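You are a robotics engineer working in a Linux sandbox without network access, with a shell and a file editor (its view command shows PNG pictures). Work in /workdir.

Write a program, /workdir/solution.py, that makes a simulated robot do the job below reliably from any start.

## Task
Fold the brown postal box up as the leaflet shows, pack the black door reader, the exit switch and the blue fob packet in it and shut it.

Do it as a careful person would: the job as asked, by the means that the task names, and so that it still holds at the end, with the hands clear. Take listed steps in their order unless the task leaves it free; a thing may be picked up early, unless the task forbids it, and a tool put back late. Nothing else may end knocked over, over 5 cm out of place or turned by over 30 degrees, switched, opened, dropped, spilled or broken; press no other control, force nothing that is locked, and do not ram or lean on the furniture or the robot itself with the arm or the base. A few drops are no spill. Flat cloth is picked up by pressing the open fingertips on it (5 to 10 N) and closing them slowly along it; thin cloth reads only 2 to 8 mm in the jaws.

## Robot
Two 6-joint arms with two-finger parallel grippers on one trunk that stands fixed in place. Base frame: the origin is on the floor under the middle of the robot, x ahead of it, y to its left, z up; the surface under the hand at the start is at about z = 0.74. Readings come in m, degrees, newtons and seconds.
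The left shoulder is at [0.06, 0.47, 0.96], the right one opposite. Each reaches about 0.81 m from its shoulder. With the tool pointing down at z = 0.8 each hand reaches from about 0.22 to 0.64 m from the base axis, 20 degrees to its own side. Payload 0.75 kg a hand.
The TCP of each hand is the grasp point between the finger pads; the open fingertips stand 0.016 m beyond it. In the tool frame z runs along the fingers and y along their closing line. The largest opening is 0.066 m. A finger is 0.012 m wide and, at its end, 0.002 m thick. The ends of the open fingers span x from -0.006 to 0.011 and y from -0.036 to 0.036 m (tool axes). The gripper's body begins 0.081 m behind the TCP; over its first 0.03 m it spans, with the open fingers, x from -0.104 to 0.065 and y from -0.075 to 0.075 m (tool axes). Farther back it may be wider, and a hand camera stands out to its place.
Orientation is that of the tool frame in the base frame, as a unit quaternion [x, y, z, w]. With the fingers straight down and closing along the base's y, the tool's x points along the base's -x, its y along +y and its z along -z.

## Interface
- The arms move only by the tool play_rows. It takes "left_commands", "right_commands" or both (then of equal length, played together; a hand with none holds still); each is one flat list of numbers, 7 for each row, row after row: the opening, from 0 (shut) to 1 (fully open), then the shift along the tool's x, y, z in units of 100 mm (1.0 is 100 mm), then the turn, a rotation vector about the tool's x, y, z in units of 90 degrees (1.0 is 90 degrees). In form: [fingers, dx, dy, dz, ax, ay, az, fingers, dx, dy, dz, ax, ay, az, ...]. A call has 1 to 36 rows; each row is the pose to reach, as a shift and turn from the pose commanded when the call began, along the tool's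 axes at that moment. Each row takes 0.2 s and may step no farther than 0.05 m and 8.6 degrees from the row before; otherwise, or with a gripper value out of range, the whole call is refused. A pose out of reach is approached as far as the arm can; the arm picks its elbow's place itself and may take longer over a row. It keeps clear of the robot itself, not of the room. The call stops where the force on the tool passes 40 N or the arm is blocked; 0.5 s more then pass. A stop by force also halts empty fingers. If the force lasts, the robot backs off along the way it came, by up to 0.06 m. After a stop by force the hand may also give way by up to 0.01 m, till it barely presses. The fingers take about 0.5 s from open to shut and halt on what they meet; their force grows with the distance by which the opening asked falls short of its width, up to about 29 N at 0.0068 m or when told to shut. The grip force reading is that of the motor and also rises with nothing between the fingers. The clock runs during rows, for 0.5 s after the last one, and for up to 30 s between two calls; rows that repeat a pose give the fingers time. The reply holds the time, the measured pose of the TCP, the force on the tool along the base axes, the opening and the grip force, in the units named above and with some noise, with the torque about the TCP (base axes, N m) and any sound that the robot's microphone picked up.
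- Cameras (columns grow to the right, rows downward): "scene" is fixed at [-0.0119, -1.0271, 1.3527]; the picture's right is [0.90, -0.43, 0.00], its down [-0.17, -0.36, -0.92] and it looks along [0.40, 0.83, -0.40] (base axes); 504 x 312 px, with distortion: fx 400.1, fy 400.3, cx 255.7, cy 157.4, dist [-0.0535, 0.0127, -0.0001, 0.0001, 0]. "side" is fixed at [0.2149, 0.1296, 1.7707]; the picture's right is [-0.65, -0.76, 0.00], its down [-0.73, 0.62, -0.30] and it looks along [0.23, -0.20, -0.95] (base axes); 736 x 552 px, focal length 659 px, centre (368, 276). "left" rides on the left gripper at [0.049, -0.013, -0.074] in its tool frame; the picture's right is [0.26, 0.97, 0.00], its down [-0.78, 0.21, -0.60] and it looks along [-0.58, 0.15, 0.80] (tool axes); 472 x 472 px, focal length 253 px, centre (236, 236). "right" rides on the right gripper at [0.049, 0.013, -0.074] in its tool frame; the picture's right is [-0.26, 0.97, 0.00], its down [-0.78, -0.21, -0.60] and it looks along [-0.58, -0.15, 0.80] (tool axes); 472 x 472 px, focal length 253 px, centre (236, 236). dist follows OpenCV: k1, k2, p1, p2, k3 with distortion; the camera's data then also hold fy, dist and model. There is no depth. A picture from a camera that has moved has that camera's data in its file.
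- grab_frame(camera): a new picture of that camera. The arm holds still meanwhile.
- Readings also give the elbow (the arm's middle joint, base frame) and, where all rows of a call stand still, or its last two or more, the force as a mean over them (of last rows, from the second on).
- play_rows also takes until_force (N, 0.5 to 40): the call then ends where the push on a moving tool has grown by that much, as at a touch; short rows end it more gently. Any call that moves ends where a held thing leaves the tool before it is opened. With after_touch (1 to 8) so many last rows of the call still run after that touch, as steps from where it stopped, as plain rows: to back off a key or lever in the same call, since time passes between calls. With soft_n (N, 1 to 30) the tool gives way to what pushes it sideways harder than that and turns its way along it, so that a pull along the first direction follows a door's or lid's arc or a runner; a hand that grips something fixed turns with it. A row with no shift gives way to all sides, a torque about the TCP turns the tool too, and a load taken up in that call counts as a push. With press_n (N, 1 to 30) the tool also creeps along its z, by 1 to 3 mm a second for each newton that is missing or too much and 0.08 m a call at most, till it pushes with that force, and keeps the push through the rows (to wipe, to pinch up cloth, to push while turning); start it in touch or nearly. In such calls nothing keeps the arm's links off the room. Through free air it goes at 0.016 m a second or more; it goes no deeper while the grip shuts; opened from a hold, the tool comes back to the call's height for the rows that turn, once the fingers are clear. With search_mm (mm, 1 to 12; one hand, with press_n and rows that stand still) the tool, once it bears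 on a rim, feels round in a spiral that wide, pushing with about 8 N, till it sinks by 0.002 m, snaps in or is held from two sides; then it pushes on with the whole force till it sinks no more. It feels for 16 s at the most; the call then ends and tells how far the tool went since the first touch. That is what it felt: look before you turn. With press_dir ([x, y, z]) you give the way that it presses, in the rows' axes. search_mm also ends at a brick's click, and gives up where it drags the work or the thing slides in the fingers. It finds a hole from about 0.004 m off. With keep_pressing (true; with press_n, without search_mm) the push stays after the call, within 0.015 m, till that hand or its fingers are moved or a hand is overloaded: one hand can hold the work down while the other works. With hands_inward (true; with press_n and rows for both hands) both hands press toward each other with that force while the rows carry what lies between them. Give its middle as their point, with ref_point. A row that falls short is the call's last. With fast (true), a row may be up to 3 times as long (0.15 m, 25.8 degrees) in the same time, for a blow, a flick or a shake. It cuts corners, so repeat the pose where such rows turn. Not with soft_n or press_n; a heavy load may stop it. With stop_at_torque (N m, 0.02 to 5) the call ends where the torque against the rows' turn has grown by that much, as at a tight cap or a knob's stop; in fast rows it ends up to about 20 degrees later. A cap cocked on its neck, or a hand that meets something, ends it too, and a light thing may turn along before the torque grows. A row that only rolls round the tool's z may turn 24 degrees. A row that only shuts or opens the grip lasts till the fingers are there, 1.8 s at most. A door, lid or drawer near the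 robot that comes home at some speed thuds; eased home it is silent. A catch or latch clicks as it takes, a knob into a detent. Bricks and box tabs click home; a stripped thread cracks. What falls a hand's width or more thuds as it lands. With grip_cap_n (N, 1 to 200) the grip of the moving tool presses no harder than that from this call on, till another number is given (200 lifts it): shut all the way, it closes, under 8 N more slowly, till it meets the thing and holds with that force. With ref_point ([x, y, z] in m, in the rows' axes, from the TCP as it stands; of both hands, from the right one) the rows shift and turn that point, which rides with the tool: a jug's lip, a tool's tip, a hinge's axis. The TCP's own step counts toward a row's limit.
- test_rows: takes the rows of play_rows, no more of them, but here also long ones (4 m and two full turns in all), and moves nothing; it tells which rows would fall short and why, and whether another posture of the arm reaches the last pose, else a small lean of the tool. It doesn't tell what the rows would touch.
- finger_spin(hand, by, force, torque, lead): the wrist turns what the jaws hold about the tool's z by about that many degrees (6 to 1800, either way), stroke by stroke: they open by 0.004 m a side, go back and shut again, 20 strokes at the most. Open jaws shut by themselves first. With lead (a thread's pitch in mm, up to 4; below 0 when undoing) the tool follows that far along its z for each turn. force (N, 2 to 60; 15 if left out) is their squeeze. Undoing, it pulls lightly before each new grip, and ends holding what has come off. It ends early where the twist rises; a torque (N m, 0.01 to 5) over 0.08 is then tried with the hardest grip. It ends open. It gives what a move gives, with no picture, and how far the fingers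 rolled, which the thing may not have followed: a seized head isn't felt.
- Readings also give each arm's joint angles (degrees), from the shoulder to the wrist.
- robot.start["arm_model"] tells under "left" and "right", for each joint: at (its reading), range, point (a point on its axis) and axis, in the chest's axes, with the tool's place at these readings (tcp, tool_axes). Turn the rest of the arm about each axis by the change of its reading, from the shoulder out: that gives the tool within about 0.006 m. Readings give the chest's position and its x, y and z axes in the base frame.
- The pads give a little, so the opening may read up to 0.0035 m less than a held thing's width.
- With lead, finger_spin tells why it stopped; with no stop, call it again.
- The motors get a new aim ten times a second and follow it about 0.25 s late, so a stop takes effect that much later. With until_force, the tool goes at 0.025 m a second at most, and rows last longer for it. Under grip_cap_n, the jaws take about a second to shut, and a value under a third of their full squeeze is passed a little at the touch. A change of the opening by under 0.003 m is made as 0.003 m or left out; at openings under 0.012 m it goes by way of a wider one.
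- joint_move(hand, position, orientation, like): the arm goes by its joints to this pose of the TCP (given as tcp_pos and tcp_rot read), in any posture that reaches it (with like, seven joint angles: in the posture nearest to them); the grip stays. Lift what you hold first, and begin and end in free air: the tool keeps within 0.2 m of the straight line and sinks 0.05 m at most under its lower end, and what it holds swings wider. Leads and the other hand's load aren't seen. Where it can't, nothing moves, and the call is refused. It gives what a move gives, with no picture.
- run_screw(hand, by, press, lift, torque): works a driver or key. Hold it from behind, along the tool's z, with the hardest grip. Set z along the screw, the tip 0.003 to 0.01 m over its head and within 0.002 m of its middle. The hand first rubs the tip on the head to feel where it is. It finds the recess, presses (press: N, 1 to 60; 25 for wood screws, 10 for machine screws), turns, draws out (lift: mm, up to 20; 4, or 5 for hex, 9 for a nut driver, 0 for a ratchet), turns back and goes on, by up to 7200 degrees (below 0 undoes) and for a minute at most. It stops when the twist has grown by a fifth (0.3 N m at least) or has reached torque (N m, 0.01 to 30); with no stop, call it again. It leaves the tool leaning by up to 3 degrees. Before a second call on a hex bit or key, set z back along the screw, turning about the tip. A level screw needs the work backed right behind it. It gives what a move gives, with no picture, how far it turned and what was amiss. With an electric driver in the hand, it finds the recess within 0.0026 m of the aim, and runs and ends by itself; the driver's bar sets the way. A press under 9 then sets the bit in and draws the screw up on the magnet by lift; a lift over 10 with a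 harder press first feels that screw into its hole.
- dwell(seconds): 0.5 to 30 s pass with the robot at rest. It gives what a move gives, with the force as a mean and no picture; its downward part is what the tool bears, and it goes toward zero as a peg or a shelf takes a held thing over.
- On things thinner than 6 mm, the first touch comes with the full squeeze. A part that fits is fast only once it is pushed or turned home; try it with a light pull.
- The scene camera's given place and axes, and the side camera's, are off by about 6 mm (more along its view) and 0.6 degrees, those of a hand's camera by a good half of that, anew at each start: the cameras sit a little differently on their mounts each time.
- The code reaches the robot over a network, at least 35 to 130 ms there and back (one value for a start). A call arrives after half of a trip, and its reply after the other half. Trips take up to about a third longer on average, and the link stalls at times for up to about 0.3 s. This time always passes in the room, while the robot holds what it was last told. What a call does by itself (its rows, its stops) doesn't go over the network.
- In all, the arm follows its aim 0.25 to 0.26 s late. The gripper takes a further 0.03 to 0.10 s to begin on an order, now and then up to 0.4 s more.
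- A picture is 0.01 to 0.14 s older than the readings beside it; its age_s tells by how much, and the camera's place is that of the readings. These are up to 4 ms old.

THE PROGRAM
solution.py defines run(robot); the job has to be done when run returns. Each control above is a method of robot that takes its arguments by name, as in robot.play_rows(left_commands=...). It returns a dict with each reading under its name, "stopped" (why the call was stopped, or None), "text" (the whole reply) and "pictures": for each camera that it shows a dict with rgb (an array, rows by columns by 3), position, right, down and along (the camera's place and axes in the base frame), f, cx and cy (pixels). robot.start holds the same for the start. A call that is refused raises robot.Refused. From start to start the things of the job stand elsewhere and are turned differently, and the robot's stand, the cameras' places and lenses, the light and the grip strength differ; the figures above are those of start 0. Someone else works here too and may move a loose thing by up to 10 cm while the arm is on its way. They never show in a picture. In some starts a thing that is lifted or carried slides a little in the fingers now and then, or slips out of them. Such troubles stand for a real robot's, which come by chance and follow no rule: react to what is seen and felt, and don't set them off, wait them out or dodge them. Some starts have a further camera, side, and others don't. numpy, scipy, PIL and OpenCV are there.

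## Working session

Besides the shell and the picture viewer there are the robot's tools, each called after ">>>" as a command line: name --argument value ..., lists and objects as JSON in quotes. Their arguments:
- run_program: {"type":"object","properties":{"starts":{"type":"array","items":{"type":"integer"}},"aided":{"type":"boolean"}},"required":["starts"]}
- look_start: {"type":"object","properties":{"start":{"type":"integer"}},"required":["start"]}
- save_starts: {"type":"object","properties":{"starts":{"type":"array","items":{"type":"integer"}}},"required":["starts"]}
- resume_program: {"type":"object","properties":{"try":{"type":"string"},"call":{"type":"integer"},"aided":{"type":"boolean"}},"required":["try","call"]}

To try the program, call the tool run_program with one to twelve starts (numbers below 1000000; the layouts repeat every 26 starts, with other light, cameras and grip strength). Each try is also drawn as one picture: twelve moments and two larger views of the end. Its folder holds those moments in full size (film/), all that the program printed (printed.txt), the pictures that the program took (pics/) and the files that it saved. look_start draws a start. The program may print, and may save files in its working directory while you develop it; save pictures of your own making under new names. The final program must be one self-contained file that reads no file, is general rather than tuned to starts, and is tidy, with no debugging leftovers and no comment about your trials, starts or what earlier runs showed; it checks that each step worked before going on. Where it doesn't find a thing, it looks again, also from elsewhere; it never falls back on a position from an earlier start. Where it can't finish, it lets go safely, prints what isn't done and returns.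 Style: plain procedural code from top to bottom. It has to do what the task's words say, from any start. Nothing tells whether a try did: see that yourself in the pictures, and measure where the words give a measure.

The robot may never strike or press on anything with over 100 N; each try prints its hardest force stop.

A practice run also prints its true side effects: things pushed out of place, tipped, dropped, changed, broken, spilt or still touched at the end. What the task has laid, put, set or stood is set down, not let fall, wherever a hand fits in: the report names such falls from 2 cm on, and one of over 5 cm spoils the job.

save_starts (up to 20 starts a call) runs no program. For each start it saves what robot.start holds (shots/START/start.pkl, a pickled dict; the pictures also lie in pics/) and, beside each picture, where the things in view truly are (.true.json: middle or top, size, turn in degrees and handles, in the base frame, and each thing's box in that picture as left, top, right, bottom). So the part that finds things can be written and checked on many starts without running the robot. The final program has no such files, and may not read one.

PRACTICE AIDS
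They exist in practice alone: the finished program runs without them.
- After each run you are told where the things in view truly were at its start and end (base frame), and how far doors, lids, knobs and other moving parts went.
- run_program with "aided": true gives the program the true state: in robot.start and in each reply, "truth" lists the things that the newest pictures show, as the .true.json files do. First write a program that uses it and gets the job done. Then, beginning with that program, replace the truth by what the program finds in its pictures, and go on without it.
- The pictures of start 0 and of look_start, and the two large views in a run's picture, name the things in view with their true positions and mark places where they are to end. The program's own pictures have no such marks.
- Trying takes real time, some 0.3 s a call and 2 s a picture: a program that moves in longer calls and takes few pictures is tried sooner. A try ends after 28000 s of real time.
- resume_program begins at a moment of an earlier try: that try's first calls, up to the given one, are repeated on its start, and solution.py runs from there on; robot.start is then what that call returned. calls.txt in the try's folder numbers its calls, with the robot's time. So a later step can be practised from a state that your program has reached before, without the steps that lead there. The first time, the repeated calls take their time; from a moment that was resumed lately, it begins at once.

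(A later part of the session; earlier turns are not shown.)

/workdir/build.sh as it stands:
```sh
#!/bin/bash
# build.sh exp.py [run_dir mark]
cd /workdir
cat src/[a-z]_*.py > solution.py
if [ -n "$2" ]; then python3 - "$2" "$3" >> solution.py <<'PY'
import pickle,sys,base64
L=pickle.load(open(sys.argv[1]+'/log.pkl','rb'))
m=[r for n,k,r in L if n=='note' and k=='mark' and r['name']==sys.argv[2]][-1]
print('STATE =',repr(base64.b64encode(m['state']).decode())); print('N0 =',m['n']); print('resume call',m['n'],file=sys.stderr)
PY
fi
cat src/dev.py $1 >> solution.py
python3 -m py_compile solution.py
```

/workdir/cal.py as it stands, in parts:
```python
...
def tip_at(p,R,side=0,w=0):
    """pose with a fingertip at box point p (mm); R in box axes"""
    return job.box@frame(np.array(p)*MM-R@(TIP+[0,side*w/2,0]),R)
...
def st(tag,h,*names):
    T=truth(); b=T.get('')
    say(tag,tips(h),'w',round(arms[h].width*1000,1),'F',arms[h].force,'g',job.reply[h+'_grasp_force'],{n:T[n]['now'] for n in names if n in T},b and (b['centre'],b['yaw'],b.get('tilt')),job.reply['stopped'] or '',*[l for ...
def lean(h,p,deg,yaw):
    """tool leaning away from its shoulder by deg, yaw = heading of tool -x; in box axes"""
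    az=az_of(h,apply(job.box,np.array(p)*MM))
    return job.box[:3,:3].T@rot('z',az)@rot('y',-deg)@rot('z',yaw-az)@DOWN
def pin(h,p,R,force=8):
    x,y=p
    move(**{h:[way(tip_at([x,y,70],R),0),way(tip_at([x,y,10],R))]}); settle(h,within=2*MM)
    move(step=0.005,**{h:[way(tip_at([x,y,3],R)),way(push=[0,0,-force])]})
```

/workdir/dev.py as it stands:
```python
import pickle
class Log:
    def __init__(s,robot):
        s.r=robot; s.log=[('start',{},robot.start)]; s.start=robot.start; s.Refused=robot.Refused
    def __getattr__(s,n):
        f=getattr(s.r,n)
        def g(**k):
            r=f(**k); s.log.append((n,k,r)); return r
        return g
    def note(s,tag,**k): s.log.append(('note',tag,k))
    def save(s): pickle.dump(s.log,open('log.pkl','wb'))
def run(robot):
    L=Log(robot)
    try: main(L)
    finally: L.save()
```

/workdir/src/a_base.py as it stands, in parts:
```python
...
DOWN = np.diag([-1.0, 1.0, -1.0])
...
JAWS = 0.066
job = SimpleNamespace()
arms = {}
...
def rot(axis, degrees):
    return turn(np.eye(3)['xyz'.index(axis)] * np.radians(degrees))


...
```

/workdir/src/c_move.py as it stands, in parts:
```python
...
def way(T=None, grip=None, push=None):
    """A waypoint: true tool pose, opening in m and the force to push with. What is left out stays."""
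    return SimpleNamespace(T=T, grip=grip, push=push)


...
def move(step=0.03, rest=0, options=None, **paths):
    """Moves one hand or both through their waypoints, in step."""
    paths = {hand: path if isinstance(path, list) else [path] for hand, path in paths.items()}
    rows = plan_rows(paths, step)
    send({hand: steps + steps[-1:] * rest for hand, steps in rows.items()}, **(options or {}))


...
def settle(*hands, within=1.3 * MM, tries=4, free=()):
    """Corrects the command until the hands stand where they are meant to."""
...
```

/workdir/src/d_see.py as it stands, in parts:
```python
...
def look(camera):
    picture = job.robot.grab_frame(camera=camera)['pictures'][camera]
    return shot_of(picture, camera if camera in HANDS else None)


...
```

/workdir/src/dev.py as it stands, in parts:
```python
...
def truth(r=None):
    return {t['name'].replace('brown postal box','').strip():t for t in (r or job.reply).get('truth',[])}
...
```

>>> resume_program --try "runs/007_start22" --call 26 --aided true

```text
start 22: the program ran to its end; ended at 97 s after 53 calls; force stops 0; side effects: kitbox is still touched; picture: runs/008_start22/film.png
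truly, at the start (base frame, m): brown postal box middle [0.45, 0.15, 0.741], turned -180.0 degrees; black door reader middle [0.512, -0.274, 0.757], turned -86.0 degrees; brown postal box inside top [0.45, 0.148, 0.743], turned -180.0 degrees; exit switch middle [0.427, -0.279, 0.757], turned -86.0 degrees; blue fob packet middle [0.344, -0.284, 0.756], turned -86.0 degrees; brown postal box lid flap middle [0.45, -0.153, 0.741], turned to 0.0 degrees (shut 90.0, open 0.0); order board middle [0.422, -0.279, 0.744], turned -86.0 degrees; brown postal box right back ear middle [0.335, 0.044, 0.741], turned to 0.0 degrees (shut 90.0, open 0.0); brown postal box right side middle [0.334, 0.15, 0.741], turned to 0.0 degrees (shut 90.0, open 0.0); brown postal box back wall middle [0.45, 0.044, 0.741], turned to -0.0 degrees (shut 90.0, open 0.0); brown postal box lid middle [0.45, -0.057, 0.741], turned to 0.0 degrees (shut 90.0, open 0.0); brown postal box right lid wing middle [0.345, -0.06, 0.741], turned to 0.0 degrees (shut 90.0, open 0.0); brown postal box right front ear middle [0.334, 0.257, 0.741], turned to -0.0 degrees (shut 90.0, open 0.0); brown postal box left lid wing middle [0.555, -0.06, 0.741], turned to 0.0 degrees (shut 90.0, open 0.0); brown postal box front wall middle [0.45, 0.255, 0.741], turned to -0.0 degrees (shut 90.0, open 0.0); brown postal box left back ear middle [0.565, 0.044, 0.741], turned to 0.0 degrees (shut 90.0, open 0.0)
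truly, at the end (base frame, m): brown postal box middle [0.452, 0.149, 0.741], turned 179.0 degrees; black door reader middle [0.512, -0.274, 0.757], turned -86.0 degrees; brown postal box inside top [0.452, 0.147, 0.743], turned 179.0 degrees; exit switch middle [0.427, -0.279, 0.757], turned -86.0 degrees; blue fob packet middle [0.344, -0.284, 0.756], turned -86.0 degrees; brown postal box back wall middle [0.451, 0.043, 0.742], turned to 0.0 degrees (shut 90.0, open 0.0); brown postal box inner wall middle [0.455, 0.309, 0.743], turned to 1.2 degrees (shut 90.0, open 0.0); brown postal box wall top middle [0.454, 0.282, 0.742], turned to 1.1 degrees (shut 90.0, open 0.0); brown postal box right back ear middle [0.335, 0.045, 0.742], turned to 1.3 degrees (shut 90.0, open 0.0); brown postal box front wall middle [0.454, 0.255, 0.742], turned to 0.5 degrees (shut 90.0, open 0.0); brown postal box left back ear middle [0.566, 0.042, 0.742], turned to 1.3 degrees (shut 90.0, open 0.0); brown postal box lid middle [0.449, -0.057, 0.742], turned to -0.0 degrees (shut 90.0, open 0.0); brown postal box right side middle [0.337, 0.151, 0.742], turned to 0.0 degrees (shut 90.0, open 0.0); brown postal box left side middle [0.568, 0.147, 0.742], turned to 0.0 degrees (shut 90.0, open 0.0); brown postal box right front ear middle [0.339, 0.258, 0.742], turned to -0.0 degrees (shut 90.0, open 0.0); brown postal box left front ear middle [0.57, 0.254, 0.742], turned to 0.0 degrees (shut 90.0, open 0.0)
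truly, parts that move: brown postal box lid flap turns from 90 (shut) to 0 (open) degrees: 0 at the start, 0 to 0 on the way, 0 at the end; brown postal box right back ear turns from 90 (shut) to 0 (open) degrees: 0 at the start, 0 to 1.3 on the way, 1.3 at the end; brown postal box right side turns from 90 (shut) to 0 (open) degrees: 0 at the start, 0 to 0 on the way, 0 at the end; brown postal box back wall turns from 90 (shut) to 0 (open) degrees: -0 at the start, -0 to 1.1 on the way, 0 at the end; brown postal box lid turns from 90 (shut) to 0 (open) degrees: 0 at the start, 0 to 0 on the way, -0 at the end; brown postal box right lid wing turns from 90 (shut) to 0 (open) degrees: 0 at the start, 0 to 0 on the way, 0 at the end; brown postal box right front ear turns from 90 (shut) to 0 (open) degrees: -0 at the start, -0 to -0 on the way, -0 at the end; brown postal box left lid wing turns from 90 (shut) to 0 (open) degrees: 0 at the start, 0 to 0 on the way, 0 at the end
```

```bash
cd /workdir; cat $(ls -d runs/* | tail -1)/out.txt | cut -c1-250
```

```text
[30] pin [[1.4, -67.7, 5.7], [1.4, -67.7, 5.7]] w 0.0 F [-2.7 -3.4 14. ] g 24.3 {} ([0.45, 0.15, 0.741], -180.0, 0) 
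[33] above 15 [[0.7, 127.8, 25.4], [1.1, 191.5, 8.1]] w 66.0 F [ 0.2  0.5 -0.9] g 0.1 {'inner wall': -0.0, 'wall top': -0.0, 'front wall': 0.0} ([0.45, 0.15, 0.741], -180.0, 0) 
[34] down [[2.2, 128.7, 17.4], [2.3, 192.4, 0.5]] w 66.0 F [-1.2  0.3  0.9] g 0.1 {'inner wall': -0.0, 'wall top': -0.0, 'front wall': 0.0} ([0.45, 0.15, 0.741], -180.0, 0) 
[35] in 186 [[2.1, 129.0, 16.8], [2.3, 192.8, 0.1]] w 66.0 F [-5.   2.9  5.5] g 0.0 {'inner wall': -0.0, 'wall top': -0.0, 'front wall': 0.0} ([0.45, 0.15, 0.741], -180.0, 0) 
[36] in 182 [[2.4, 127.1, 16.4], [2.3, 191.0, -0.1]] w 66.0 F [-3.   3.9  4.6] g 0.1 {'inner wall': -0.0, 'wall top': -0.0, 'front wall': -0.0} ([0.45, 0.15, 0.741], -180.0, 0) 
[37] in 178 [[2.9, 123.6, 16.6], [2.7, 187.5, 0.1]] w 66.0 F [-4.2  5.1  6.1] g 0.1 {'inner wall': -0.0, 'wall top': -0.0, 'front wall': -0.0} ([0.45, 0.15, 0.741], -180.0, 0) 
[38] in 174 [[3.4, 120.7, 16.8], [3.2, 184.6, 0.3]] w 66.0 F [-3.6  3.   4.4] g 0.1 {'inner wall': -0.0, 'wall top': -0.0, 'front wall': -0.0} ([0.45, 0.15, 0.741], -180.0, 0) 
[39] in 170 [[3.9, 118.7, 16.6], [3.3, 182.6, 0.2]] w 66.0 F [-4.2  7.   6.1] g 0.1 {'inner wall': -0.0, 'wall top': -0.0, 'front wall': -0.0} ([0.45, 0.15, 0.741], -180.0, 0) 
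[40] in 165 [[4.5, 118.6, 16.4], [3.4, 182.5, 0.2]] w 66.0 F [-5.4  9.   9.5] g 0.3 {'inner wall': -0.0, 'wall top': -0.0, 'front wall': -0.0} ([0.45, 0.15, 0.741], 180.0, 0) 
[41] in 160 [[5.1, 118.3, 15.6], [3.7, 182.4, -0.2]] w 66.0 F [-7.9 10.1  9.5] g 0.4 {'inner wall': -0.0, 'wall top': -0.0, 'front wall': -0.0} ([0.45, 0.15, 0.741], 180.0, 0) 
[43] up [[5.4, 117.4, 20.8], [4.2, 181.5, 5.1]] w 66.0 F [-1.  10.5 -1.2] g 0.5 {'inner wall': 0.4, 'wall top': 0.8, 'front wall': 2.5} ([0.45, 0.149, 0.741], 180.0, 0) 
[44] out [[1.5, 131.3, 27.4], [1.5, 195.1, 10.3]] w 66.0 F [ 3.2 -1.1 -1.6] g 0.1 {'inner wall': 1.3, 'wall top': 1.3, 'front wall': 0.5} ([0.451, 0.149, 0.741], 180.0, 0) 
[50] above 30 [[0.5, 135.0, 41.6], [0.6, 192.3, 8.8]] w 66.0 F [ 1.   0.6 -2. ] g 0.1 {'inner wall': 1.3, 'wall top': 1.3, 'front wall': 0.5} ([0.451, 0.149, 0.741], 180.0, 0) 
[51] down [[-0.9, 135.8, 33.4], [-1.3, 193.2, 0.8]] w 66.0 F [-1.9  0.1  4.6] g 0.0 {'inner wall': 1.3, 'wall top': 1.3, 'front wall': 0.5} ([0.451, 0.149, 0.741], 180.0, 0) 
[52] in 186 [[0.9, 133.1, 33.2], [0.6, 190.7, 0.9]] w 66.0 F [-1.8  1.5  1.4] g 0.0 {'inner wall': 1.3, 'wall top': 1.3, 'front wall': 0.5} ([0.451, 0.149, 0.741], 180.0, 0) 
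[53] in 182 [[0.1, 126.9, 33.1], [0.3, 184.5, 0.9]] w 66.0 F [-4.1  2.6  2.7] g 0.1 {'inner wall': 1.3, 'wall top': 1.3, 'front wall': 0.5} ([0.451, 0.149, 0.741], 180.0, 0) 
[54] in 178 [[0.9, 123.1, 33.0], [1.1, 180.7, 0.8]] w 66.0 F [-2.6  1.8  2.3] g 0.1 {'inner wall': 1.3, 'wall top': 1.3, 'front wall': 0.5} ([0.451, 0.149, 0.741], 180.0, 0) 
[55] in 174 [[1.5, 123.1, 32.9], [1.3, 180.7, 0.7]] w 66.0 F [-4.6  4.8  4.9] g 0.0 {'inner wall': 1.3, 'wall top': 1.3, 'front wall': 0.5} ([0.451, 0.149, 0.741], 180.0, 0) 
[56] in 170 [[2.3, 123.1, 33.1], [1.7, 180.7, 1.0]] w 66.0 F [-5.4  6.3  5.8] g 0.0 {'inner wall': 1.3, 'wall top': 1.3, 'front wall': 0.5} ([0.451, 0.149, 0.741], 180.0, 0) 
[57] in 165 [[4.0, 122.7, 32.6], [2.6, 180.4, 0.6]] w 66.0 F [-7.5  8.3  5.2] g 0.5 {'inner wall': 1.3, 'wall top': 1.3, 'front wall': 0.8} ([0.451, 0.149, 0.741], 180.0, 0) 
[58] in 160 [[5.5, 122.0, 32.6], [3.8, 179.8, 0.7]] w 66.0 F [-7.9 11.1  9.1] g 0.1 {'inner wall': 1.3, 'wall top': 1.3, 'front wall': 1.1} ([0.451, 0.149, 0.741], 179.0, 0) 
[60] up [[8.3, 118.2, 42.3], [7.1, 175.9, 10.2]] w 66.0 F [-0.1  6.6 -0.8] g 0.6 {'inner wall': 3.7, 'wall top': 4.3, 'front wall': 6.0} ([0.452, 0.148, 0.741], 179.0, 0) 
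[61] out [[2.3, 136.2, 44.8], [1.9, 193.4, 11.9]] w 66.0 F [ 2.7  0.  -2.1] g 0.0 {'inner wall': 1.1, 'wall top': 1.0, 'front wall': 0.3} ([0.452, 0.148, 0.741], 179.0, 0) 
[67] above 45 [[-0.3, 143.3, 54.4], [-0.2, 190.0, 7.7]] w 66.0 F [ 2.2 -0.4 -1.5] g 0.2 {'inner wall': 1.1, 'wall top': 1.0, 'front wall': 0.3} ([0.452, 0.149, 0.741], 179.0, 0) 
[68] down [[0.0, 144.7, 47.7], [0.2, 191.5, 1.6]] w 65.6 F [-4.6  0.9  6.5] g 0.1 {'inner wall': 1.1, 'wall top': 1.0, 'front wall': 0.3} ([0.452, 0.149, 0.741], 179.0, 0) 
[69] in 186 [[0.4, 144.7, 47.7], [0.5, 191.4, 1.6]] w 65.6 F [-6.7  7.3 11.2] g 0.0 {'inner wall': 1.1, 'wall top': 1.0, 'front wall': 0.3} ([0.452, 0.149, 0.741], 179.0, 0) 
[70] in 182 [[1.4, 144.2, 47.2], [1.2, 190.6, 1.3]] w 65.3 F [-7.6  8.  13.6] g 0.0 {'inner wall': 1.1, 'wall top': 1.0, 'front wall': 0.3} ([0.452, 0.149, 0.741], 179.0, 0) 
[71] in 178 [[2.8, 143.8, 47.3], [2.2, 190.3, 1.4]] w 65.3 F [-7.2 11.8 16.2] g 0.0 {'inner wall': 1.1, 'wall top': 1.0, 'front wall': 0.3} ([0.452, 0.149, 0.741], 179.0, 0) 
[72] in 174 [[3.6, 143.0, 47.0], [2.7, 189.5, 1.1]] w 65.3 F [-8.9 10.7 15.5] g 0.0 {'inner wall': 1.1, 'wall top': 1.0, 'front wall': 0.3} ([0.452, 0.149, 0.741], 179.0, 0) 
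[73] in 170 [[5.0, 142.2, 47.1], [3.9, 188.7, 1.3]] w 65.3 F [-8.8 11.9 16.5] g 0.1 {'inner wall': 1.1, 'wall top': 1.0, 'front wall': 0.3} ([0.452, 0.149, 0.741], 179.0, 0) 
[74] in 165 [[7.9, 136.0, 47.5], [6.6, 182.9, 1.4]] w 65.8 F [-5.8 11.7 14.8] g 0.1 {'inner wall': 1.1, 'wall top': 1.0, 'front wall': 0.3} ([0.452, 0.149, 0.741], 179.0, 0) 
[75] in 160 [[8.3, 127.7, 47.5], [7.8, 174.7, 1.4]] w 65.8 F [-3.4  8.8  9.6] g 0.0 {'inner wall': 1.1, 'wall top': 1.4, 'front wall': 3.4} ([0.452, 0.149, 0.741], 179.0, 0) 
[77] up [[2.0, 114.2, 56.1], [2.4, 161.2, 9.8]] w 66.0 F [ 3.3  2.3 -3.2] g 0.0 {'inner wall': 3.3, 'wall top': 3.9, 'front wall': 7.8} ([0.452, 0.149, 0.743], 179.0, 1) 
[78] out [[0.8, 144.7, 57.2], [0.6, 191.4, 10.5]] w 66.0 F [ 1.1  0.  -1.6] g 0.1 {'inner wall': 1.2, 'wall top': 1.1, 'front wall': 0.5} ([0.452, 0.149, 0.741], 179.0, 0) 
```

```bash
cd /workdir
cat > e6.py <<'EOF'
def main(robot):
    h='left'; a=arms[h]; N=('right side','right front ear')
    pin('right',(0,-70),lean('right',[0,-70,0],28,55),10); st('pin','right')
    R0=rot('z',-90)@DOWN
    def R(th): return rot('y',th-90)@R0
    Y=30
    def P(x,z): return tip_at([x,Y,z],R(60),-1,JAWS)
    move(left=[way(P(-146,60),JAWS),way(P(-146,6))]); settle(h); st(f'above',h,*N)
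    move(left=way(P(-146,1.3)),step=0.004); st('down',h,*N)
    move(left=[way(P(-139,1.3)),way(push=[4,0,0])],step=0.004); st('in',h,*N)
    for x,z in ((-139,5),(-137,9),(-133,12)):
        move(left=way(P(x,z)),step=0.004); st('up',h,*N)
    look(h)
    def G(th,r,off,w):
        u=np.array([-np.cos(np.radians(th)),0,np.sin(np.radians(th))]); n=np.array([u[2],0,-u[0]])
        return tip_at(np.array([-91.5,Y,1.5])+u*r+n*off,R(th),0,w)
    move(left=way(P(-120,12),push=[0,0,0]),step=0.004); st('under',h,*N)
    move(left=way(P(-105,19)),step=0.004); st('under',h,*N)
    move(left=[way(G(60,22,8,0),0.02),way(G(60,22,0,0),0)],step=0.004); st('pinch',h,*N)
    cur=60
    for th in (60,90,110,130):
        if th!=cur:
            move(left=[way(G(t,22,0,0)) for t in np.linspace(cur,th,8)[1:]],step=0.004)
        settle(h,tries=2); st(f'at {th}',h,*N)
        move(left=way(G(th,22,0,0),JAWS),rest=2); st('open',h,*N)
        move(left=way(G(th,60,0,0))); st('off',h,*N)
        job.reply=robot.dwell(seconds=5); st('dwell',h,*N)
        cur=truth()['right side']['now']
        if cur<45:
            move(left=[way(P(-150,60)),way(P(-150,8)),way(P(-120,12)),way(P(-105,19))],step=0.01); cur=60
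        else: 
            move(left=[way(G(cur,65,0,0)),way(G(cur,22,0,0))],step=0.01)
        move(left=[way(G(cur,22,0,0),0)],rest=2); st('pinch',h,*N)
EOF
cat cal.py e6.py > /tmp/e.py; ./build.sh /tmp/e.py runs/007_start22 cal
```

```text
resume call 26
```

>>> resume_program --try "runs/007_start22" --call 26 --aided true

```text
start 22: the program ran to its end; ended at 145 s after 47 calls; force stops 0; side effects: none; picture: runs/009_start22/film.png
truly, at the start (base frame, m): brown postal box middle [0.45, 0.15, 0.741], turned -180.0 degrees; black door reader middle [0.512, -0.274, 0.757], turned -86.0 degrees; brown postal box inside top [0.45, 0.148, 0.743], turned -180.0 degrees; exit switch middle [0.427, -0.279, 0.757], turned -86.0 degrees; blue fob packet middle [0.344, -0.284, 0.756], turned -86.0 degrees; brown postal box lid flap middle [0.45, -0.153, 0.741], turned to 0.0 degrees (shut 90.0, open 0.0); order board middle [0.422, -0.279, 0.744], turned -86.0 degrees; brown postal box right back ear middle [0.335, 0.044, 0.741], turned to 0.0 degrees (shut 90.0, open 0.0); brown postal box right side middle [0.334, 0.15, 0.741], turned to 0.0 degrees (shut 90.0, open 0.0); brown postal box back wall middle [0.45, 0.044, 0.741], turned to -0.0 degrees (shut 90.0, open 0.0); brown postal box lid middle [0.45, -0.057, 0.741], turned to 0.0 degrees (shut 90.0, open 0.0); brown postal box right lid wing middle [0.345, -0.06, 0.741], turned to 0.0 degrees (shut 90.0, open 0.0); brown postal box right front ear middle [0.334, 0.257, 0.741], turned to -0.0 degrees (shut 90.0, open 0.0); brown postal box left lid wing middle [0.555, -0.06, 0.741], turned to 0.0 degrees (shut 90.0, open 0.0); brown postal box front wall middle [0.45, 0.255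, 0.741], turned to -0.0 degrees (shut 90.0, open 0.0); brown postal box left back ear middle [0.565, 0.044, 0.741], turned to 0.0 degrees (shut 90.0, open 0.0)
truly, at the end (base frame, m): brown postal box middle [0.466, 0.163, 0.742], turned 176.0 degrees; black door reader middle [0.512, -0.274, 0.757], turned -86.0 degrees; brown postal box inside top [0.466, 0.161, 0.743], turned 176.0 degrees; exit switch middle [0.427, -0.279, 0.757], turned -86.0 degrees; blue fob packet middle [0.344, -0.284, 0.756], turned -86.0 degrees; brown postal box right side middle [0.35, 0.171, 0.742], turned to 0.1 degrees (shut 90.0, open 0.0); brown postal box back wall middle [0.459, 0.057, 0.742], turned to -0.0 degrees (shut 90.0, open 0.0); brown postal box right back ear middle [0.343, 0.066, 0.742], turned to 0.0 degrees (shut 90.0, open 0.0); brown postal box right front ear middle [0.358, 0.278, 0.742], turned to -0.0 degrees (shut 90.0, open 0.0); brown postal box lid middle [0.452, -0.043, 0.741], turned to -0.0 degrees (shut 90.0, open 0.0); brown postal box left back ear middle [0.574, 0.05, 0.742], turned to 0.0 degrees (shut 90.0, open 0.0); brown postal box right lid wing middle [0.346, -0.039, 0.742], turned to 0.0 degrees (shut 90.0, open 0.0); brown postal box front wall middle [0.473, 0.269, 0.742], turned to 0.0 degrees (shut 90.0, open 0.0); brown postal box left side middle [0.581, 0.155, 0.742], turned to 0.0 degrees (shut 90.0, open 0.0); brown postal box wall top middle [0.475, 0.296, 0.742], turned to 0.0 degrees (shut 90.0, open 0.0); brown postal box left lid wing middle [0.557, -0.053, 0.742], turned to 0.0 degrees (shut 90.0, open 0.0)
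truly, parts that move: brown postal box lid flap turns from 90 (shut) to 0 (open) degrees: 0 at the start, 0 to 0 on the way, 0 at the end; brown postal box right back ear turns from 90 (shut) to 0 (open) degrees: 0 at the start, 0 to 0 on the way, 0 at the end; brown postal box right side turns from 90 (shut) to 0 (open) degrees: 0 at the start, 0 to 0.1 on the way, 0.1 at the end; brown postal box back wall turns from 90 (shut) to 0 (open) degrees: -0 at the start, -0 to -0 on the way, -0 at the end; brown postal box lid turns from 90 (shut) to 0 (open) degrees: 0 at the start, 0 to 0 on the way, -0 at the end; brown postal box right lid wing turns from 90 (shut) to 0 (open) degrees: 0 at the start, 0 to 0 on the way, 0 at the end; brown postal box right front ear turns from 90 (shut) to 0 (open) degrees: -0 at the start, -0 to -0 on the way, -0 at the end; brown postal box left lid wing turns from 90 (shut) to 0 (open) degrees: 0 at the start, 0 to 0 on the way, 0 at the end
```

```bash
cd /workdir; cat $(ls -d runs/* | tail -1)/out.txt | cut -c1-250
```

```text
[32] pin [[0.0, -69.2, 5.9], [0.0, -69.2, 5.9]] w 0.0 F [-2.4 -3.5 10. ] g 24.0 {} ([0.45, 0.15, 0.741], -180.0, 0) 
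[35] above [[-145.6, 29.5, 5.6], [-88.5, 29.7, 38.6]] w 66.0 F [-0.2 -0.9  2.2] g 0.0 {'right side': 0.0, 'right front ear': 0.0} ([0.45, 0.15, 0.741], -180.0, 0) 
[36] down [[-145.7, 31.2, 1.4], [-88.5, 31.5, 34.3]] w 66.0 F [-1.1  0.1  1.7] g 0.0 {'right side': 0.0, 'right front ear': 0.0} ([0.45, 0.15, 0.741], -180.0, 0) 
[37] in [[-131.6, 33.6, 1.4], [-74.8, 33.3, 34.9]] w 66.0 F [-3.8  1.7  1. ] g 0.1 {'right side': 0.1, 'right front ear': 0.0} ([0.456, 0.149, 0.741], 177.0, 0) 
[38] up [[-126.2, 36.6, 7.5], [-69.6, 37.1, 41.5]] w 66.0 F [-0.2  1.  -1.4] g 0.1 {'right side': 0.0, 'right front ear': 0.0} ([0.457, 0.149, 0.741], 177.0, 0) 
[39] up [[-125.1, 35.9, 11.5], [-68.6, 36.3, 45.5]] w 66.0 F [-1.2  0.8 -2.5] g 0.1 {'right side': 0.0, 'right front ear': 0.0} ([0.457, 0.149, 0.741], 177.0, 0) 
[40] up [[-121.5, 36.2, 14.7], [-64.9, 36.6, 48.8]] w 66.0 F [ 0.9  0.3 -1.5] g 0.1 {'right side': 0.0, 'right front ear': 0.0} ([0.457, 0.149, 0.741], 177.0, 0) 
[42] under [[-119.7, 31.2, 11.0], [-62.4, 32.0, 43.8]] w 66.0 F [-2.4  1.5  1.1] g 0.1 {'right side': 0.0, 'right front ear': 0.0} ([0.457, 0.149, 0.741], 177.0, 0) 
[43] under [[-105.6, 31.4, 17.6], [-48.4, 32.1, 50.4]] w 66.0 F [-0.7 -0.1 -2.2] g 0.0 {'right side': 0.0, 'right front ear': 0.0} ([0.457, 0.149, 0.741], 177.0, 0) 
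[44] pinch [[-103.1, 29.6, 20.6], [-103.1, 29.6, 20.6]] w 0.0 F [ 0.2 -0.8  1.3] g 25.6 {'right side': 0.0, 'right front ear': 0.0} ([0.457, 0.149, 0.741], 177.0, 0) 
[44] at 60 [[-103.1, 29.6, 20.6], [-103.1, 29.6, 20.6]] w 0.0 F [ 0.2 -0.8  1.3] g 25.6 {'right side': 0.0, 'right front ear': 0.0} ([0.457, 0.149, 0.741], 177.0, 0) 
[45] open [[-132.6, 30.7, 2.7], [-75.3, 31.0, 35.5]] w 66.0 F [ 0.5 -0.8 -0.1] g 0.0 {'right side': 0.0, 'right front ear': 0.0} ([0.457, 0.149, 0.741], 177.0, 0) 
[46] off [[-149.7, 29.8, 35.7], [-92.6, 30.4, 68.7]] w 66.0 F [ 1.9 -2.1 -2.3] g 0.0 {'right side': 0.0, 'right front ear': 0.0} ([0.457, 0.149, 0.741], 177.0, 0) 
[47] dwell [[-149.7, 29.8, 35.7], [-92.6, 30.4, 68.7]] w 66.0 F [ 1.9 -2.1 -2.3] g 0.0 {'right side': 0.0, 'right front ear': 0.0} ([0.457, 0.149, 0.741], 177.0, 0) 
[49] pinch [[-103.0, 30.7, 20.9], [-103.0, 30.7, 20.9]] w 0.0 F [ 0.4 -0.7  1.6] g 26.3 {'right side': 0.0, 'right front ear': 0.0} ([0.457, 0.149, 0.741], 177.0, 0) 
[52] at 90 [[-91.7, 29.7, 23.0], [-91.7, 29.7, 23.0]] w 0.0 F [-1.5  1.3 -0.3] g 26.1 {'right side': 0.0, 'right front ear': 0.0} ([0.457, 0.149, 0.741], 177.0, 0) 
[53] open [[-124.1, 29.2, 23.3], [-58.1, 29.1, 23.2]] w 66.0 F [-0.5  1.8  1. ] g 0.1 {'right side': 0.0, 'right front ear': 0.0} ([0.457, 0.149, 0.741], 177.0, 0) 
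[54] off [[-125.5, 30.1, 59.8], [-59.5, 30.0, 59.6]] w 66.0 F [ 0.3 -0.2 -1.2] g 0.1 {'right side': 0.0, 'right front ear': 0.0} ([0.457, 0.149, 0.741], 177.0, 0) 
[55] dwell [[-125.5, 30.1, 59.8], [-59.5, 30.0, 59.6]] w 66.0 F [ 0.3 -0.2 -1.2] g 0.0 {'right side': 0.0, 'right front ear': 0.0} ([0.457, 0.149, 0.741], 177.0, 0) 
[57] pinch [[-100.4, 27.4, 22.3], [-100.4, 27.4, 22.3]] w 0.0 F [ 0.6 -1.1  1.3] g 25.4 {'right side': 0.0, 'right front ear': -0.0} ([0.457, 0.149, 0.741], 177.0, 0) 
[60] at 110 [[-85.3, 26.8, 23.7], [-85.3, 26.8, 23.7]] w 0.0 F [-8.6  5.1  8.2] g 25.4 {'right side': 0.0, 'right front ear': 0.0} ([0.46, 0.147, 0.741], 177.0, 0) 
[61] open [[-118.0, 29.0, 36.2], [-56.2, 27.4, 13.1]] w 66.0 F [-2.7  2.2  1. ] g 0.1 {'right side': 0.0, 'right front ear': 0.0} ([0.46, 0.147, 0.741], 177.0, 0) 
[62] off [[-110.9, 34.2, 56.4], [-49.8, 31.0, 31.7]] w 66.0 F [-6.3  0.8 -4.7] g 0.0 {'right side': 0.0, 'right front ear': 0.0} ([0.462, 0.146, 0.741], 177.0, 0) 
[63] dwell [[-110.9, 34.2, 56.4], [-49.8, 31.0, 31.7]] w 66.0 F [-6.3  0.8 -4.7] g 0.1 {'right side': 0.0, 'right front ear': 0.0} ([0.463, 0.145, 0.741], 177.0, 0) 
[65] pinch [[-100.6, 31.8, 18.8], [-100.6, 31.8, 18.8]] w 0.0 F [ 0.9 -0.4  1.1] g 25.9 {'right side': 0.0, 'right front ear': 0.0} ([0.463, 0.145, 0.741], 177.0, 0) 
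[68] at 130 [[-78.0, 31.2, 16.6], [-78.0, 31.2, 16.6]] w 0.0 F [ 4.5 -2.4 -2.7] g 25.3 {'right side': 0.0, 'right front ear': -0.0} ([0.465, 0.143, 0.741], 177.0, 0) 
[69] open [[-105.4, 28.8, 45.4], [-57.3, 29.2, 3.5]] w 63.8 F [1.5 1.  4.9] g 0.1 {'right side': 0.1, 'right front ear': 0.0} ([0.465, 0.143, 0.741], 177.0, 0) 
[70] off [[-91.9, 28.4, 54.9], [-42.7, 29.0, 10.9]] w 66.0 F [-11.2   4.5 -11.5] g 0.1 {'right side': 0.1, 'right front ear': 0.0} ([0.469, 0.143, 0.742], 176.0, 0) 
[71] dwell [[-91.9, 28.4, 54.9], [-42.7, 29.0, 10.9]] w 66.0 F [-11.2   4.5 -11.5] g 0.0 {'right side': 0.1, 'right front ear': 0.0} ([0.469, 0.143, 0.742], 176.0, 0) 
[73] pinch [[-104.6, 35.2, 19.3], [-104.6, 35.2, 19.3]] w 0.0 F [ 0.6 -1.6  1.3] g 22.9 {'right side': 0.1, 'right front ear': -0.0} ([0.466, 0.163, 0.742], 176.0, 0) 
```

```bash
cd /workdir; cat > e7.py <<'EOF'
def main(robot):
    h='left'; a=arms[h]; N=('right side','right front ear')
    pin('right',(-112,-65),lean('right',[-112,-65,0],30,70),10); st('pin','right')
    def R(th): return rot('x',th-90)@DOWN
    X=-113
    def P(y,z): return tip_at([X,y,z],R(60),1,JAWS)
    move(left=[way(P(145,60),JAWS),way(P(145,6))]); settle(h); st(f'above',h,*N)
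    move(left=way(P(145,1.3)),step=0.004); st('down',h,*N)
    move(left=[way(P(138,1.3)),way(push=[0,-4,0])],step=0.004); st('in',h,*N)
    for y,z in ((138,4),(138,7),(137,10),(136,14),(135,18),(132,22),(130,26)):
        move(left=way(P(y,z)),step=0.004); st('up',h,*N)
    look(h)
    move(left=way(P(150,26),push=[0,0,0]),step=0.01); st('back',h,*N)
    move(left=way(P(150,2)),step=0.01); settle(h)
    def G(th,r,off,w):
        u=np.array([0,np.cos(np.radians(th)),np.sin(np.radians(th))]); n=np.array([0,-u[2],u[1]])
        return tip_at(np.array([X,78.5,1.5])+u*r+n*off,R(th),0,w)
    move(left=way(P(130,2),push=[0,0,0]),step=0.004); st('under',h,*N)
    move(left=way(P(115,14)),step=0.004); st('under',h,*N)
    move(left=way(P(105,20)),step=0.004); st('under',h,*N)
    move(left=way(P(95,24)),step=0.004); st('under',h,*N)
    move(left=[way(G(60,30,8,0),0.02),way(G(60,30,0,0),0)],step=0.004); st('pinch',h,*N)
    cur=60
    for th in (60,90,110):
        if th!=cur:
            move(left=[way(G(t,30,0,0)) for t in np.linspace(cur,th,8)[1:]],step=0.004)
        settle(h,tries=2); st(f'at {th}',h,*N)
        move(left=way(G(th,30,0,0),JAWS),rest=2); st('open',h,*N)
        move(left=way(G(th,75,0,0))); st('off',h,*N)
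        job.reply=robot.dwell(seconds=5); st('dwell',h,*N)
        cur=truth()['right front ear']['now']
        if cur<55:
            move(left=[way(P(150,60)),way(P(150,4)),way(P(115,8)),way(P(95,24))],step=0.01); cur=60
        else: 
            move(left=[way(G(cur,75,0,0)),way(G(cur,30,0,0))],step=0.01)
        move(left=[way(G(cur,30,0,0),0)],rest=2); st('pinch',h,*N)
EOF
cat cal.py e7.py > /tmp/e.py; ./build.sh /tmp/e.py runs/007_start22 cal
```

```text
resume call 26
```

>>> resume_program --try "runs/007_start22" --call 26 --aided true

```text
start 22: the program ran to its end; ended at 132 s after 51 calls; force stops 0; side effects: kitbox right side is still touched; picture: runs/010_start22/film.png
truly, at the start (base frame, m): brown postal box middle [0.45, 0.15, 0.741], turned -180.0 degrees; black door reader middle [0.512, -0.274, 0.757], turned -86.0 degrees; brown postal box inside top [0.45, 0.148, 0.743], turned -180.0 degrees; exit switch middle [0.427, -0.279, 0.757], turned -86.0 degrees; blue fob packet middle [0.344, -0.284, 0.756], turned -86.0 degrees; brown postal box lid flap middle [0.45, -0.153, 0.741], turned to 0.0 degrees (shut 90.0, open 0.0); order board middle [0.422, -0.279, 0.744], turned -86.0 degrees; brown postal box right back ear middle [0.335, 0.044, 0.741], turned to 0.0 degrees (shut 90.0, open 0.0); brown postal box right side middle [0.334, 0.15, 0.741], turned to 0.0 degrees (shut 90.0, open 0.0); brown postal box back wall middle [0.45, 0.044, 0.741], turned to -0.0 degrees (shut 90.0, open 0.0); brown postal box lid middle [0.45, -0.057, 0.741], turned to 0.0 degrees (shut 90.0, open 0.0); brown postal box right lid wing middle [0.345, -0.06, 0.741], turned to 0.0 degrees (shut 90.0, open 0.0); brown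 postal box right front ear middle [0.334, 0.257, 0.741], turned to -0.0 degrees (shut 90.0, open 0.0); brown postal box left lid wing middle [0.555, -0.06, 0.741], turned to 0.0 degrees (shut 90.0, open 0.0); brown postal box front wall middle [0.45, 0.255, 0.741], turned to -0.0 degrees (shut 90.0, open 0.0); brown postal box left back ear middle [0.565, 0.044, 0.741], turned to 0.0 degrees (shut 90.0, open 0.0)
truly, at the end (base frame, m): brown postal box middle [0.461, 0.121, 0.742], turned 175.0 degrees; black door reader middle [0.513, -0.277, 0.757], turned -87.0 degrees; brown postal box inside top [0.461, 0.119, 0.743], turned 175.0 degrees; exit switch middle [0.428, -0.281, 0.757], turned -87.0 degrees; blue fob packet middle [0.345, -0.285, 0.756], turned -87.0 degrees; brown postal box right front ear middle [0.355, 0.238, 0.744], turned to 4.1 degrees (shut 90.0, open 0.0); brown postal box right side middle [0.346, 0.131, 0.741], turned to -0.0 degrees (shut 90.0, open 0.0); brown postal box right back ear middle [0.337, 0.026, 0.742], turned to 0.2 degrees (shut 90.0, open 0.0); brown postal box front wall middle [0.47, 0.226, 0.742], turned to 0.1 degrees (shut 90.0, open 0.0); brown postal box wall top middle [0.473, 0.254, 0.742], turned to -0.0 degrees (shut 90.0, open 0.0); brown postal box back wall middle [0.452, 0.016, 0.742], turned to 0.0 degrees (shut 90.0, open 0.0); brown postal box inner wall middle [0.475, 0.28, 0.742], turned to -0.0 degrees (shut 90.0, open 0.0); brown postal box right lid wing middle [0.338, -0.078, 0.742], turned to 0.0 degrees (shut 90.0, open 0.0); brown postal box lid middle [0.443, -0.085, 0.742], turned to -0.0 degrees (shut 90.0, open 0.0); brown postal box left side middle [0.576, 0.111, 0.742], turned to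 -0.0 degrees (shut 90.0, open 0.0); brown postal box left front ear middle [0.586, 0.218, 0.742], turned to 0.0 degrees (shut 90.0, open 0.0)
truly, parts that move: brown postal box lid flap turns from 90 (shut) to 0 (open) degrees: 0 at the start, 0 to 0 on the way, 0 at the end; brown postal box right back ear turns from 90 (shut) to 0 (open) degrees: 0 at the start, 0 to 0.2 on the way, 0.2 at the end; brown postal box right side turns from 90 (shut) to 0 (open) degrees: 0 at the start, 0 to 0 on the way, -0 at the end; brown postal box back wall turns from 90 (shut) to 0 (open) degrees: -0 at the start, -0 to -0 on the way, 0 at the end; brown postal box lid turns from 90 (shut) to 0 (open) degrees: 0 at the start, 0 to 0 on the way, -0 at the end; brown postal box right lid wing turns from 90 (shut) to 0 (open) degrees: 0 at the start, 0 to 0 on the way, 0 at the end; brown postal box right front ear turns from 90 (shut) to 0 (open) degrees: -0 at the start, -0 to 21 on the way, 4.1 at the end; brown postal box left lid wing turns from 90 (shut) to 0 (open) degrees: 0 at the start, 0 to 0 on the way, 0 at the end
```

```bash
cd /workdir; cat $(ls -d runs/* | tail -1)/out.txt | sed 's/right //g' | cut -c1-250
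```

```text
[32] pin [[-110.6, -63.8, 6.3], [-110.6, -63.8, 6.3]] w 0.0 F [-2.  -3.9 13.1] g 23.8 {} ([0.45, 0.15, 0.742], -180.0, 0) 
[35] above [[-113.7, 87.8, 38.8], [-113.7, 145.1, 6.1]] w 66.0 F [ 0.  -0.7  0.5] g 0.0 {'side': -0.0, 'front ear': 0.0} ([0.45, 0.15, 0.742], -180.0, 0) 
[36] down [[-114.1, 87.6, 34.2], [-114.8, 144.7, 1.1]] w 66.0 F [ 0.9 -0.4  2.1] g 0.1 {'side': -0.0, 'front ear': 0.0} ([0.45, 0.15, 0.742], -180.0, 0) 
[37] in [[-112.6, 80.7, 33.6], [-114.0, 137.8, 0.6]] w 66.0 F [-2.7 11.4  5.2] g 0.3 {'side': -0.0, 'front ear': -0.0} ([0.45, 0.149, 0.742], 180.0, 0) 
[38] up [[-112.0, 80.1, 36.6], [-112.8, 137.2, 3.5]] w 66.0 F [-0.7  9.9 -3.1] g 0.0 {'side': -0.0, 'front ear': 2.7} ([0.45, 0.149, 0.742], 180.0, 0) 
[39] up [[-111.7, 80.0, 40.5], [-112.7, 137.1, 7.4]] w 66.0 F [ 0.2  8.3 -1.4] g 0.0 {'side': -0.0, 'front ear': 6.5} ([0.45, 0.149, 0.742], 180.0, 0) 
[40] up [[-111.2, 79.6, 44.5], [-112.2, 136.6, 11.3]] w 66.0 F [-0.9  8.8 -1.2] g 0.4 {'side': -0.0, 'front ear': 10.1} ([0.451, 0.148, 0.742], 179.0, 0) 
[41] up [[-110.8, 79.3, 47.8], [-112.0, 136.3, 14.5]] w 66.0 F [-0.3  7.6 -1.7] g 0.0 {'side': -0.0, 'front ear': 13.3} ([0.451, 0.148, 0.742], 179.0, 0) 
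[42] up [[-118.9, 67.7, 54.0], [-118.5, 124.4, 20.3]] w 66.0 F [-0.9  0.  -1.3] g 0.0 {'side': -0.0, 'front ear': 0.1} ([0.451, 0.148, 0.742], 179.0, 0) 
[43] up [[-117.7, 64.5, 58.1], [-117.7, 121.1, 24.2]] w 66.0 F [-0.6  0.1 -2.1] g 0.0 {'side': -0.0, 'front ear': 0.1} ([0.451, 0.148, 0.742], 179.0, 0) 
[44] up [[-117.4, 62.4, 62.6], [-117.4, 118.9, 28.7]] w 66.0 F [-0.3  0.4 -1.4] g 0.0 {'side': -0.0, 'front ear': 0.1} ([0.451, 0.148, 0.742], 179.0, 0) 
[46] back [[-115.9, 92.6, 58.9], [-116.4, 149.8, 25.9]] w 66.0 F [ 1.7 -1.  -1.4] g 0.0 {'side': -0.0, 'front ear': 0.1} ([0.451, 0.148, 0.742], 179.0, 0) 
[52] under [[-110.9, 80.6, 33.1], [-111.9, 138.0, 0.6]] w 66.0 F [-5.7  9.1  6.5] g 0.4 {'side': -0.0, 'front ear': 0.0} ([0.451, 0.148, 0.742], 179.0, 0) 
[53] under [[-105.2, 79.0, 40.9], [-107.1, 136.8, 9.0]] w 66.0 F [-0.9 15.5  0.4] g 0.0 {'side': -0.0, 'front ear': 8.3} ([0.453, 0.145, 0.742], 178.0, 0) 
[54] under [[-99.7, 71.2, 49.8], [-101.7, 128.9, 17.9]] w 66.0 F [-1.3 16.5  1.7] g 0.5 {'side': -0.0, 'front ear': 16.7} ([0.456, 0.137, 0.742], 177.0, 0) 
[55] under [[-97.4, 63.3, 54.2], [-99.5, 121.0, 22.2]] w 66.0 F [-0.5 18.7  3.7] g 0.7 {'side': 0.0, 'front ear': 21.0} ([0.458, 0.13, 0.742], 177.0, 0) 
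[56] pinch [[-112.4, 93.0, 27.9], [-112.4, 93.0, 27.9]] w 0.0 F [-0.1 -0.6  0.6] g 25.9 {'side': -0.0, 'front ear': 3.9} ([0.458, 0.129, 0.742], 177.0, 0) 
[56] at 60 [[-112.4, 93.0, 27.9], [-112.4, 93.0, 27.9]] w 0.0 F [-0.1 -0.6  0.6] g 25.9 {'side': -0.0, 'front ear': 3.9} ([0.458, 0.129, 0.742], 177.0, 0) 
[57] open [[-112.7, 65.1, 43.3], [-113.0, 122.2, 10.2]] w 66.0 F [0.1 0.  0.5] g 0.1 {'side': -0.0, 'front ear': 3.9} ([0.458, 0.129, 0.742], 177.0, 0) 
[58] off [[-112.1, 86.6, 83.8], [-111.7, 143.7, 50.6]] w 66.0 F [ 2.1 -0.9 -1.7] g 0.0 {'side': -0.0, 'front ear': 3.9} ([0.458, 0.13, 0.742], 177.0, 0) 
[59] dwell [[-112.1, 86.6, 83.8], [-111.7, 143.7, 50.6]] w 66.0 F [ 2.1 -0.9 -1.7] g 0.0 {'side': -0.0, 'front ear': 3.9} ([0.458, 0.13, 0.742], 177.0, 0) 
[61] pinch [[-111.9, 92.5, 28.3], [-111.9, 92.5, 28.3]] w 0.0 F [ 0.3 -0.7  0.7] g 25.5 {'side': -0.0, 'front ear': 3.2} ([0.458, 0.13, 0.742], 177.0, 0) 
[64] at 90 [[-113.2, 77.8, 31.2], [-113.2, 77.8, 31.2]] w 0.0 F [0.5 0.2 1.7] g 25.7 {'side': -0.0, 'front ear': 3.2} ([0.458, 0.13, 0.742], 177.0, 0) 
[65] open [[-113.8, 45.8, 30.0], [-113.7, 111.8, 30.1]] w 66.0 F [ 1.  -0.4 -0.3] g 0.1 {'side': -0.0, 'front ear': 3.2} ([0.458, 0.13, 0.742], 177.0, 0) 
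[66] off [[-112.9, 44.5, 77.2], [-112.7, 110.5, 77.2]] w 66.0 F [ 0.1  0.5 -1.4] g 0.0 {'side': -0.0, 'front ear': 3.2} ([0.458, 0.13, 0.742], 177.0, 0) 
[67] dwell [[-112.9, 44.5, 77.2], [-112.7, 110.5, 77.2]] w 66.0 F [ 0.1  0.5 -1.4] g 0.1 {'side': -0.0, 'front ear': 3.2} ([0.458, 0.13, 0.742], 177.0, 0) 
[69] pinch [[-113.8, 91.2, 26.7], [-113.8, 91.2, 26.7]] w 0.0 F [-0.3 -0.9  1.1] g 25.2 {'side': -0.0, 'front ear': 4.1} ([0.462, 0.12, 0.742], 175.0, 0) 
[72] at 110 [[-110.0, 70.1, 30.0], [-110.0, 70.1, 30.0]] w 0.0 F [-2.5  2.6  0.7] g 25.6 {'side': -0.0, 'front ear': 4.1} ([0.462, 0.12, 0.742], 175.0, 0) 
[73] open [[-109.8, 39.2, 18.8], [-110.2, 101.2, 41.6]] w 66.0 F [-2.1  2.3  1.6] g 0.0 {'side': -0.0, 'front ear': 4.1} ([0.462, 0.12, 0.742], 175.0, 0) 
[74] off [[-113.8, 30.0, 51.3], [-114.4, 91.4, 75.6]] w 66.0 F [ -1.3   2.4 -10.6] g 0.1 {'side': -0.0, 'front ear': 4.1} ([0.461, 0.121, 0.742], 175.0, 0) 
[75] dwell [[-113.8, 30.0, 51.3], [-114.4, 91.4, 75.6]] w 66.0 F [ -1.3   2.4 -10.6] g 0.1 {'side': -0.0, 'front ear': 4.1} ([0.461, 0.121, 0.742], 175.0, 0) 
[77] pinch [[-109.5, 91.8, 28.9], [-109.5, 91.8, 28.9]] w 0.0 F [0.5 0.2 0.7] g 26.0 {'side': -0.0, 'front ear': 4.1} ([0.461, 0.121, 0.742], 175.0, 0) 
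```

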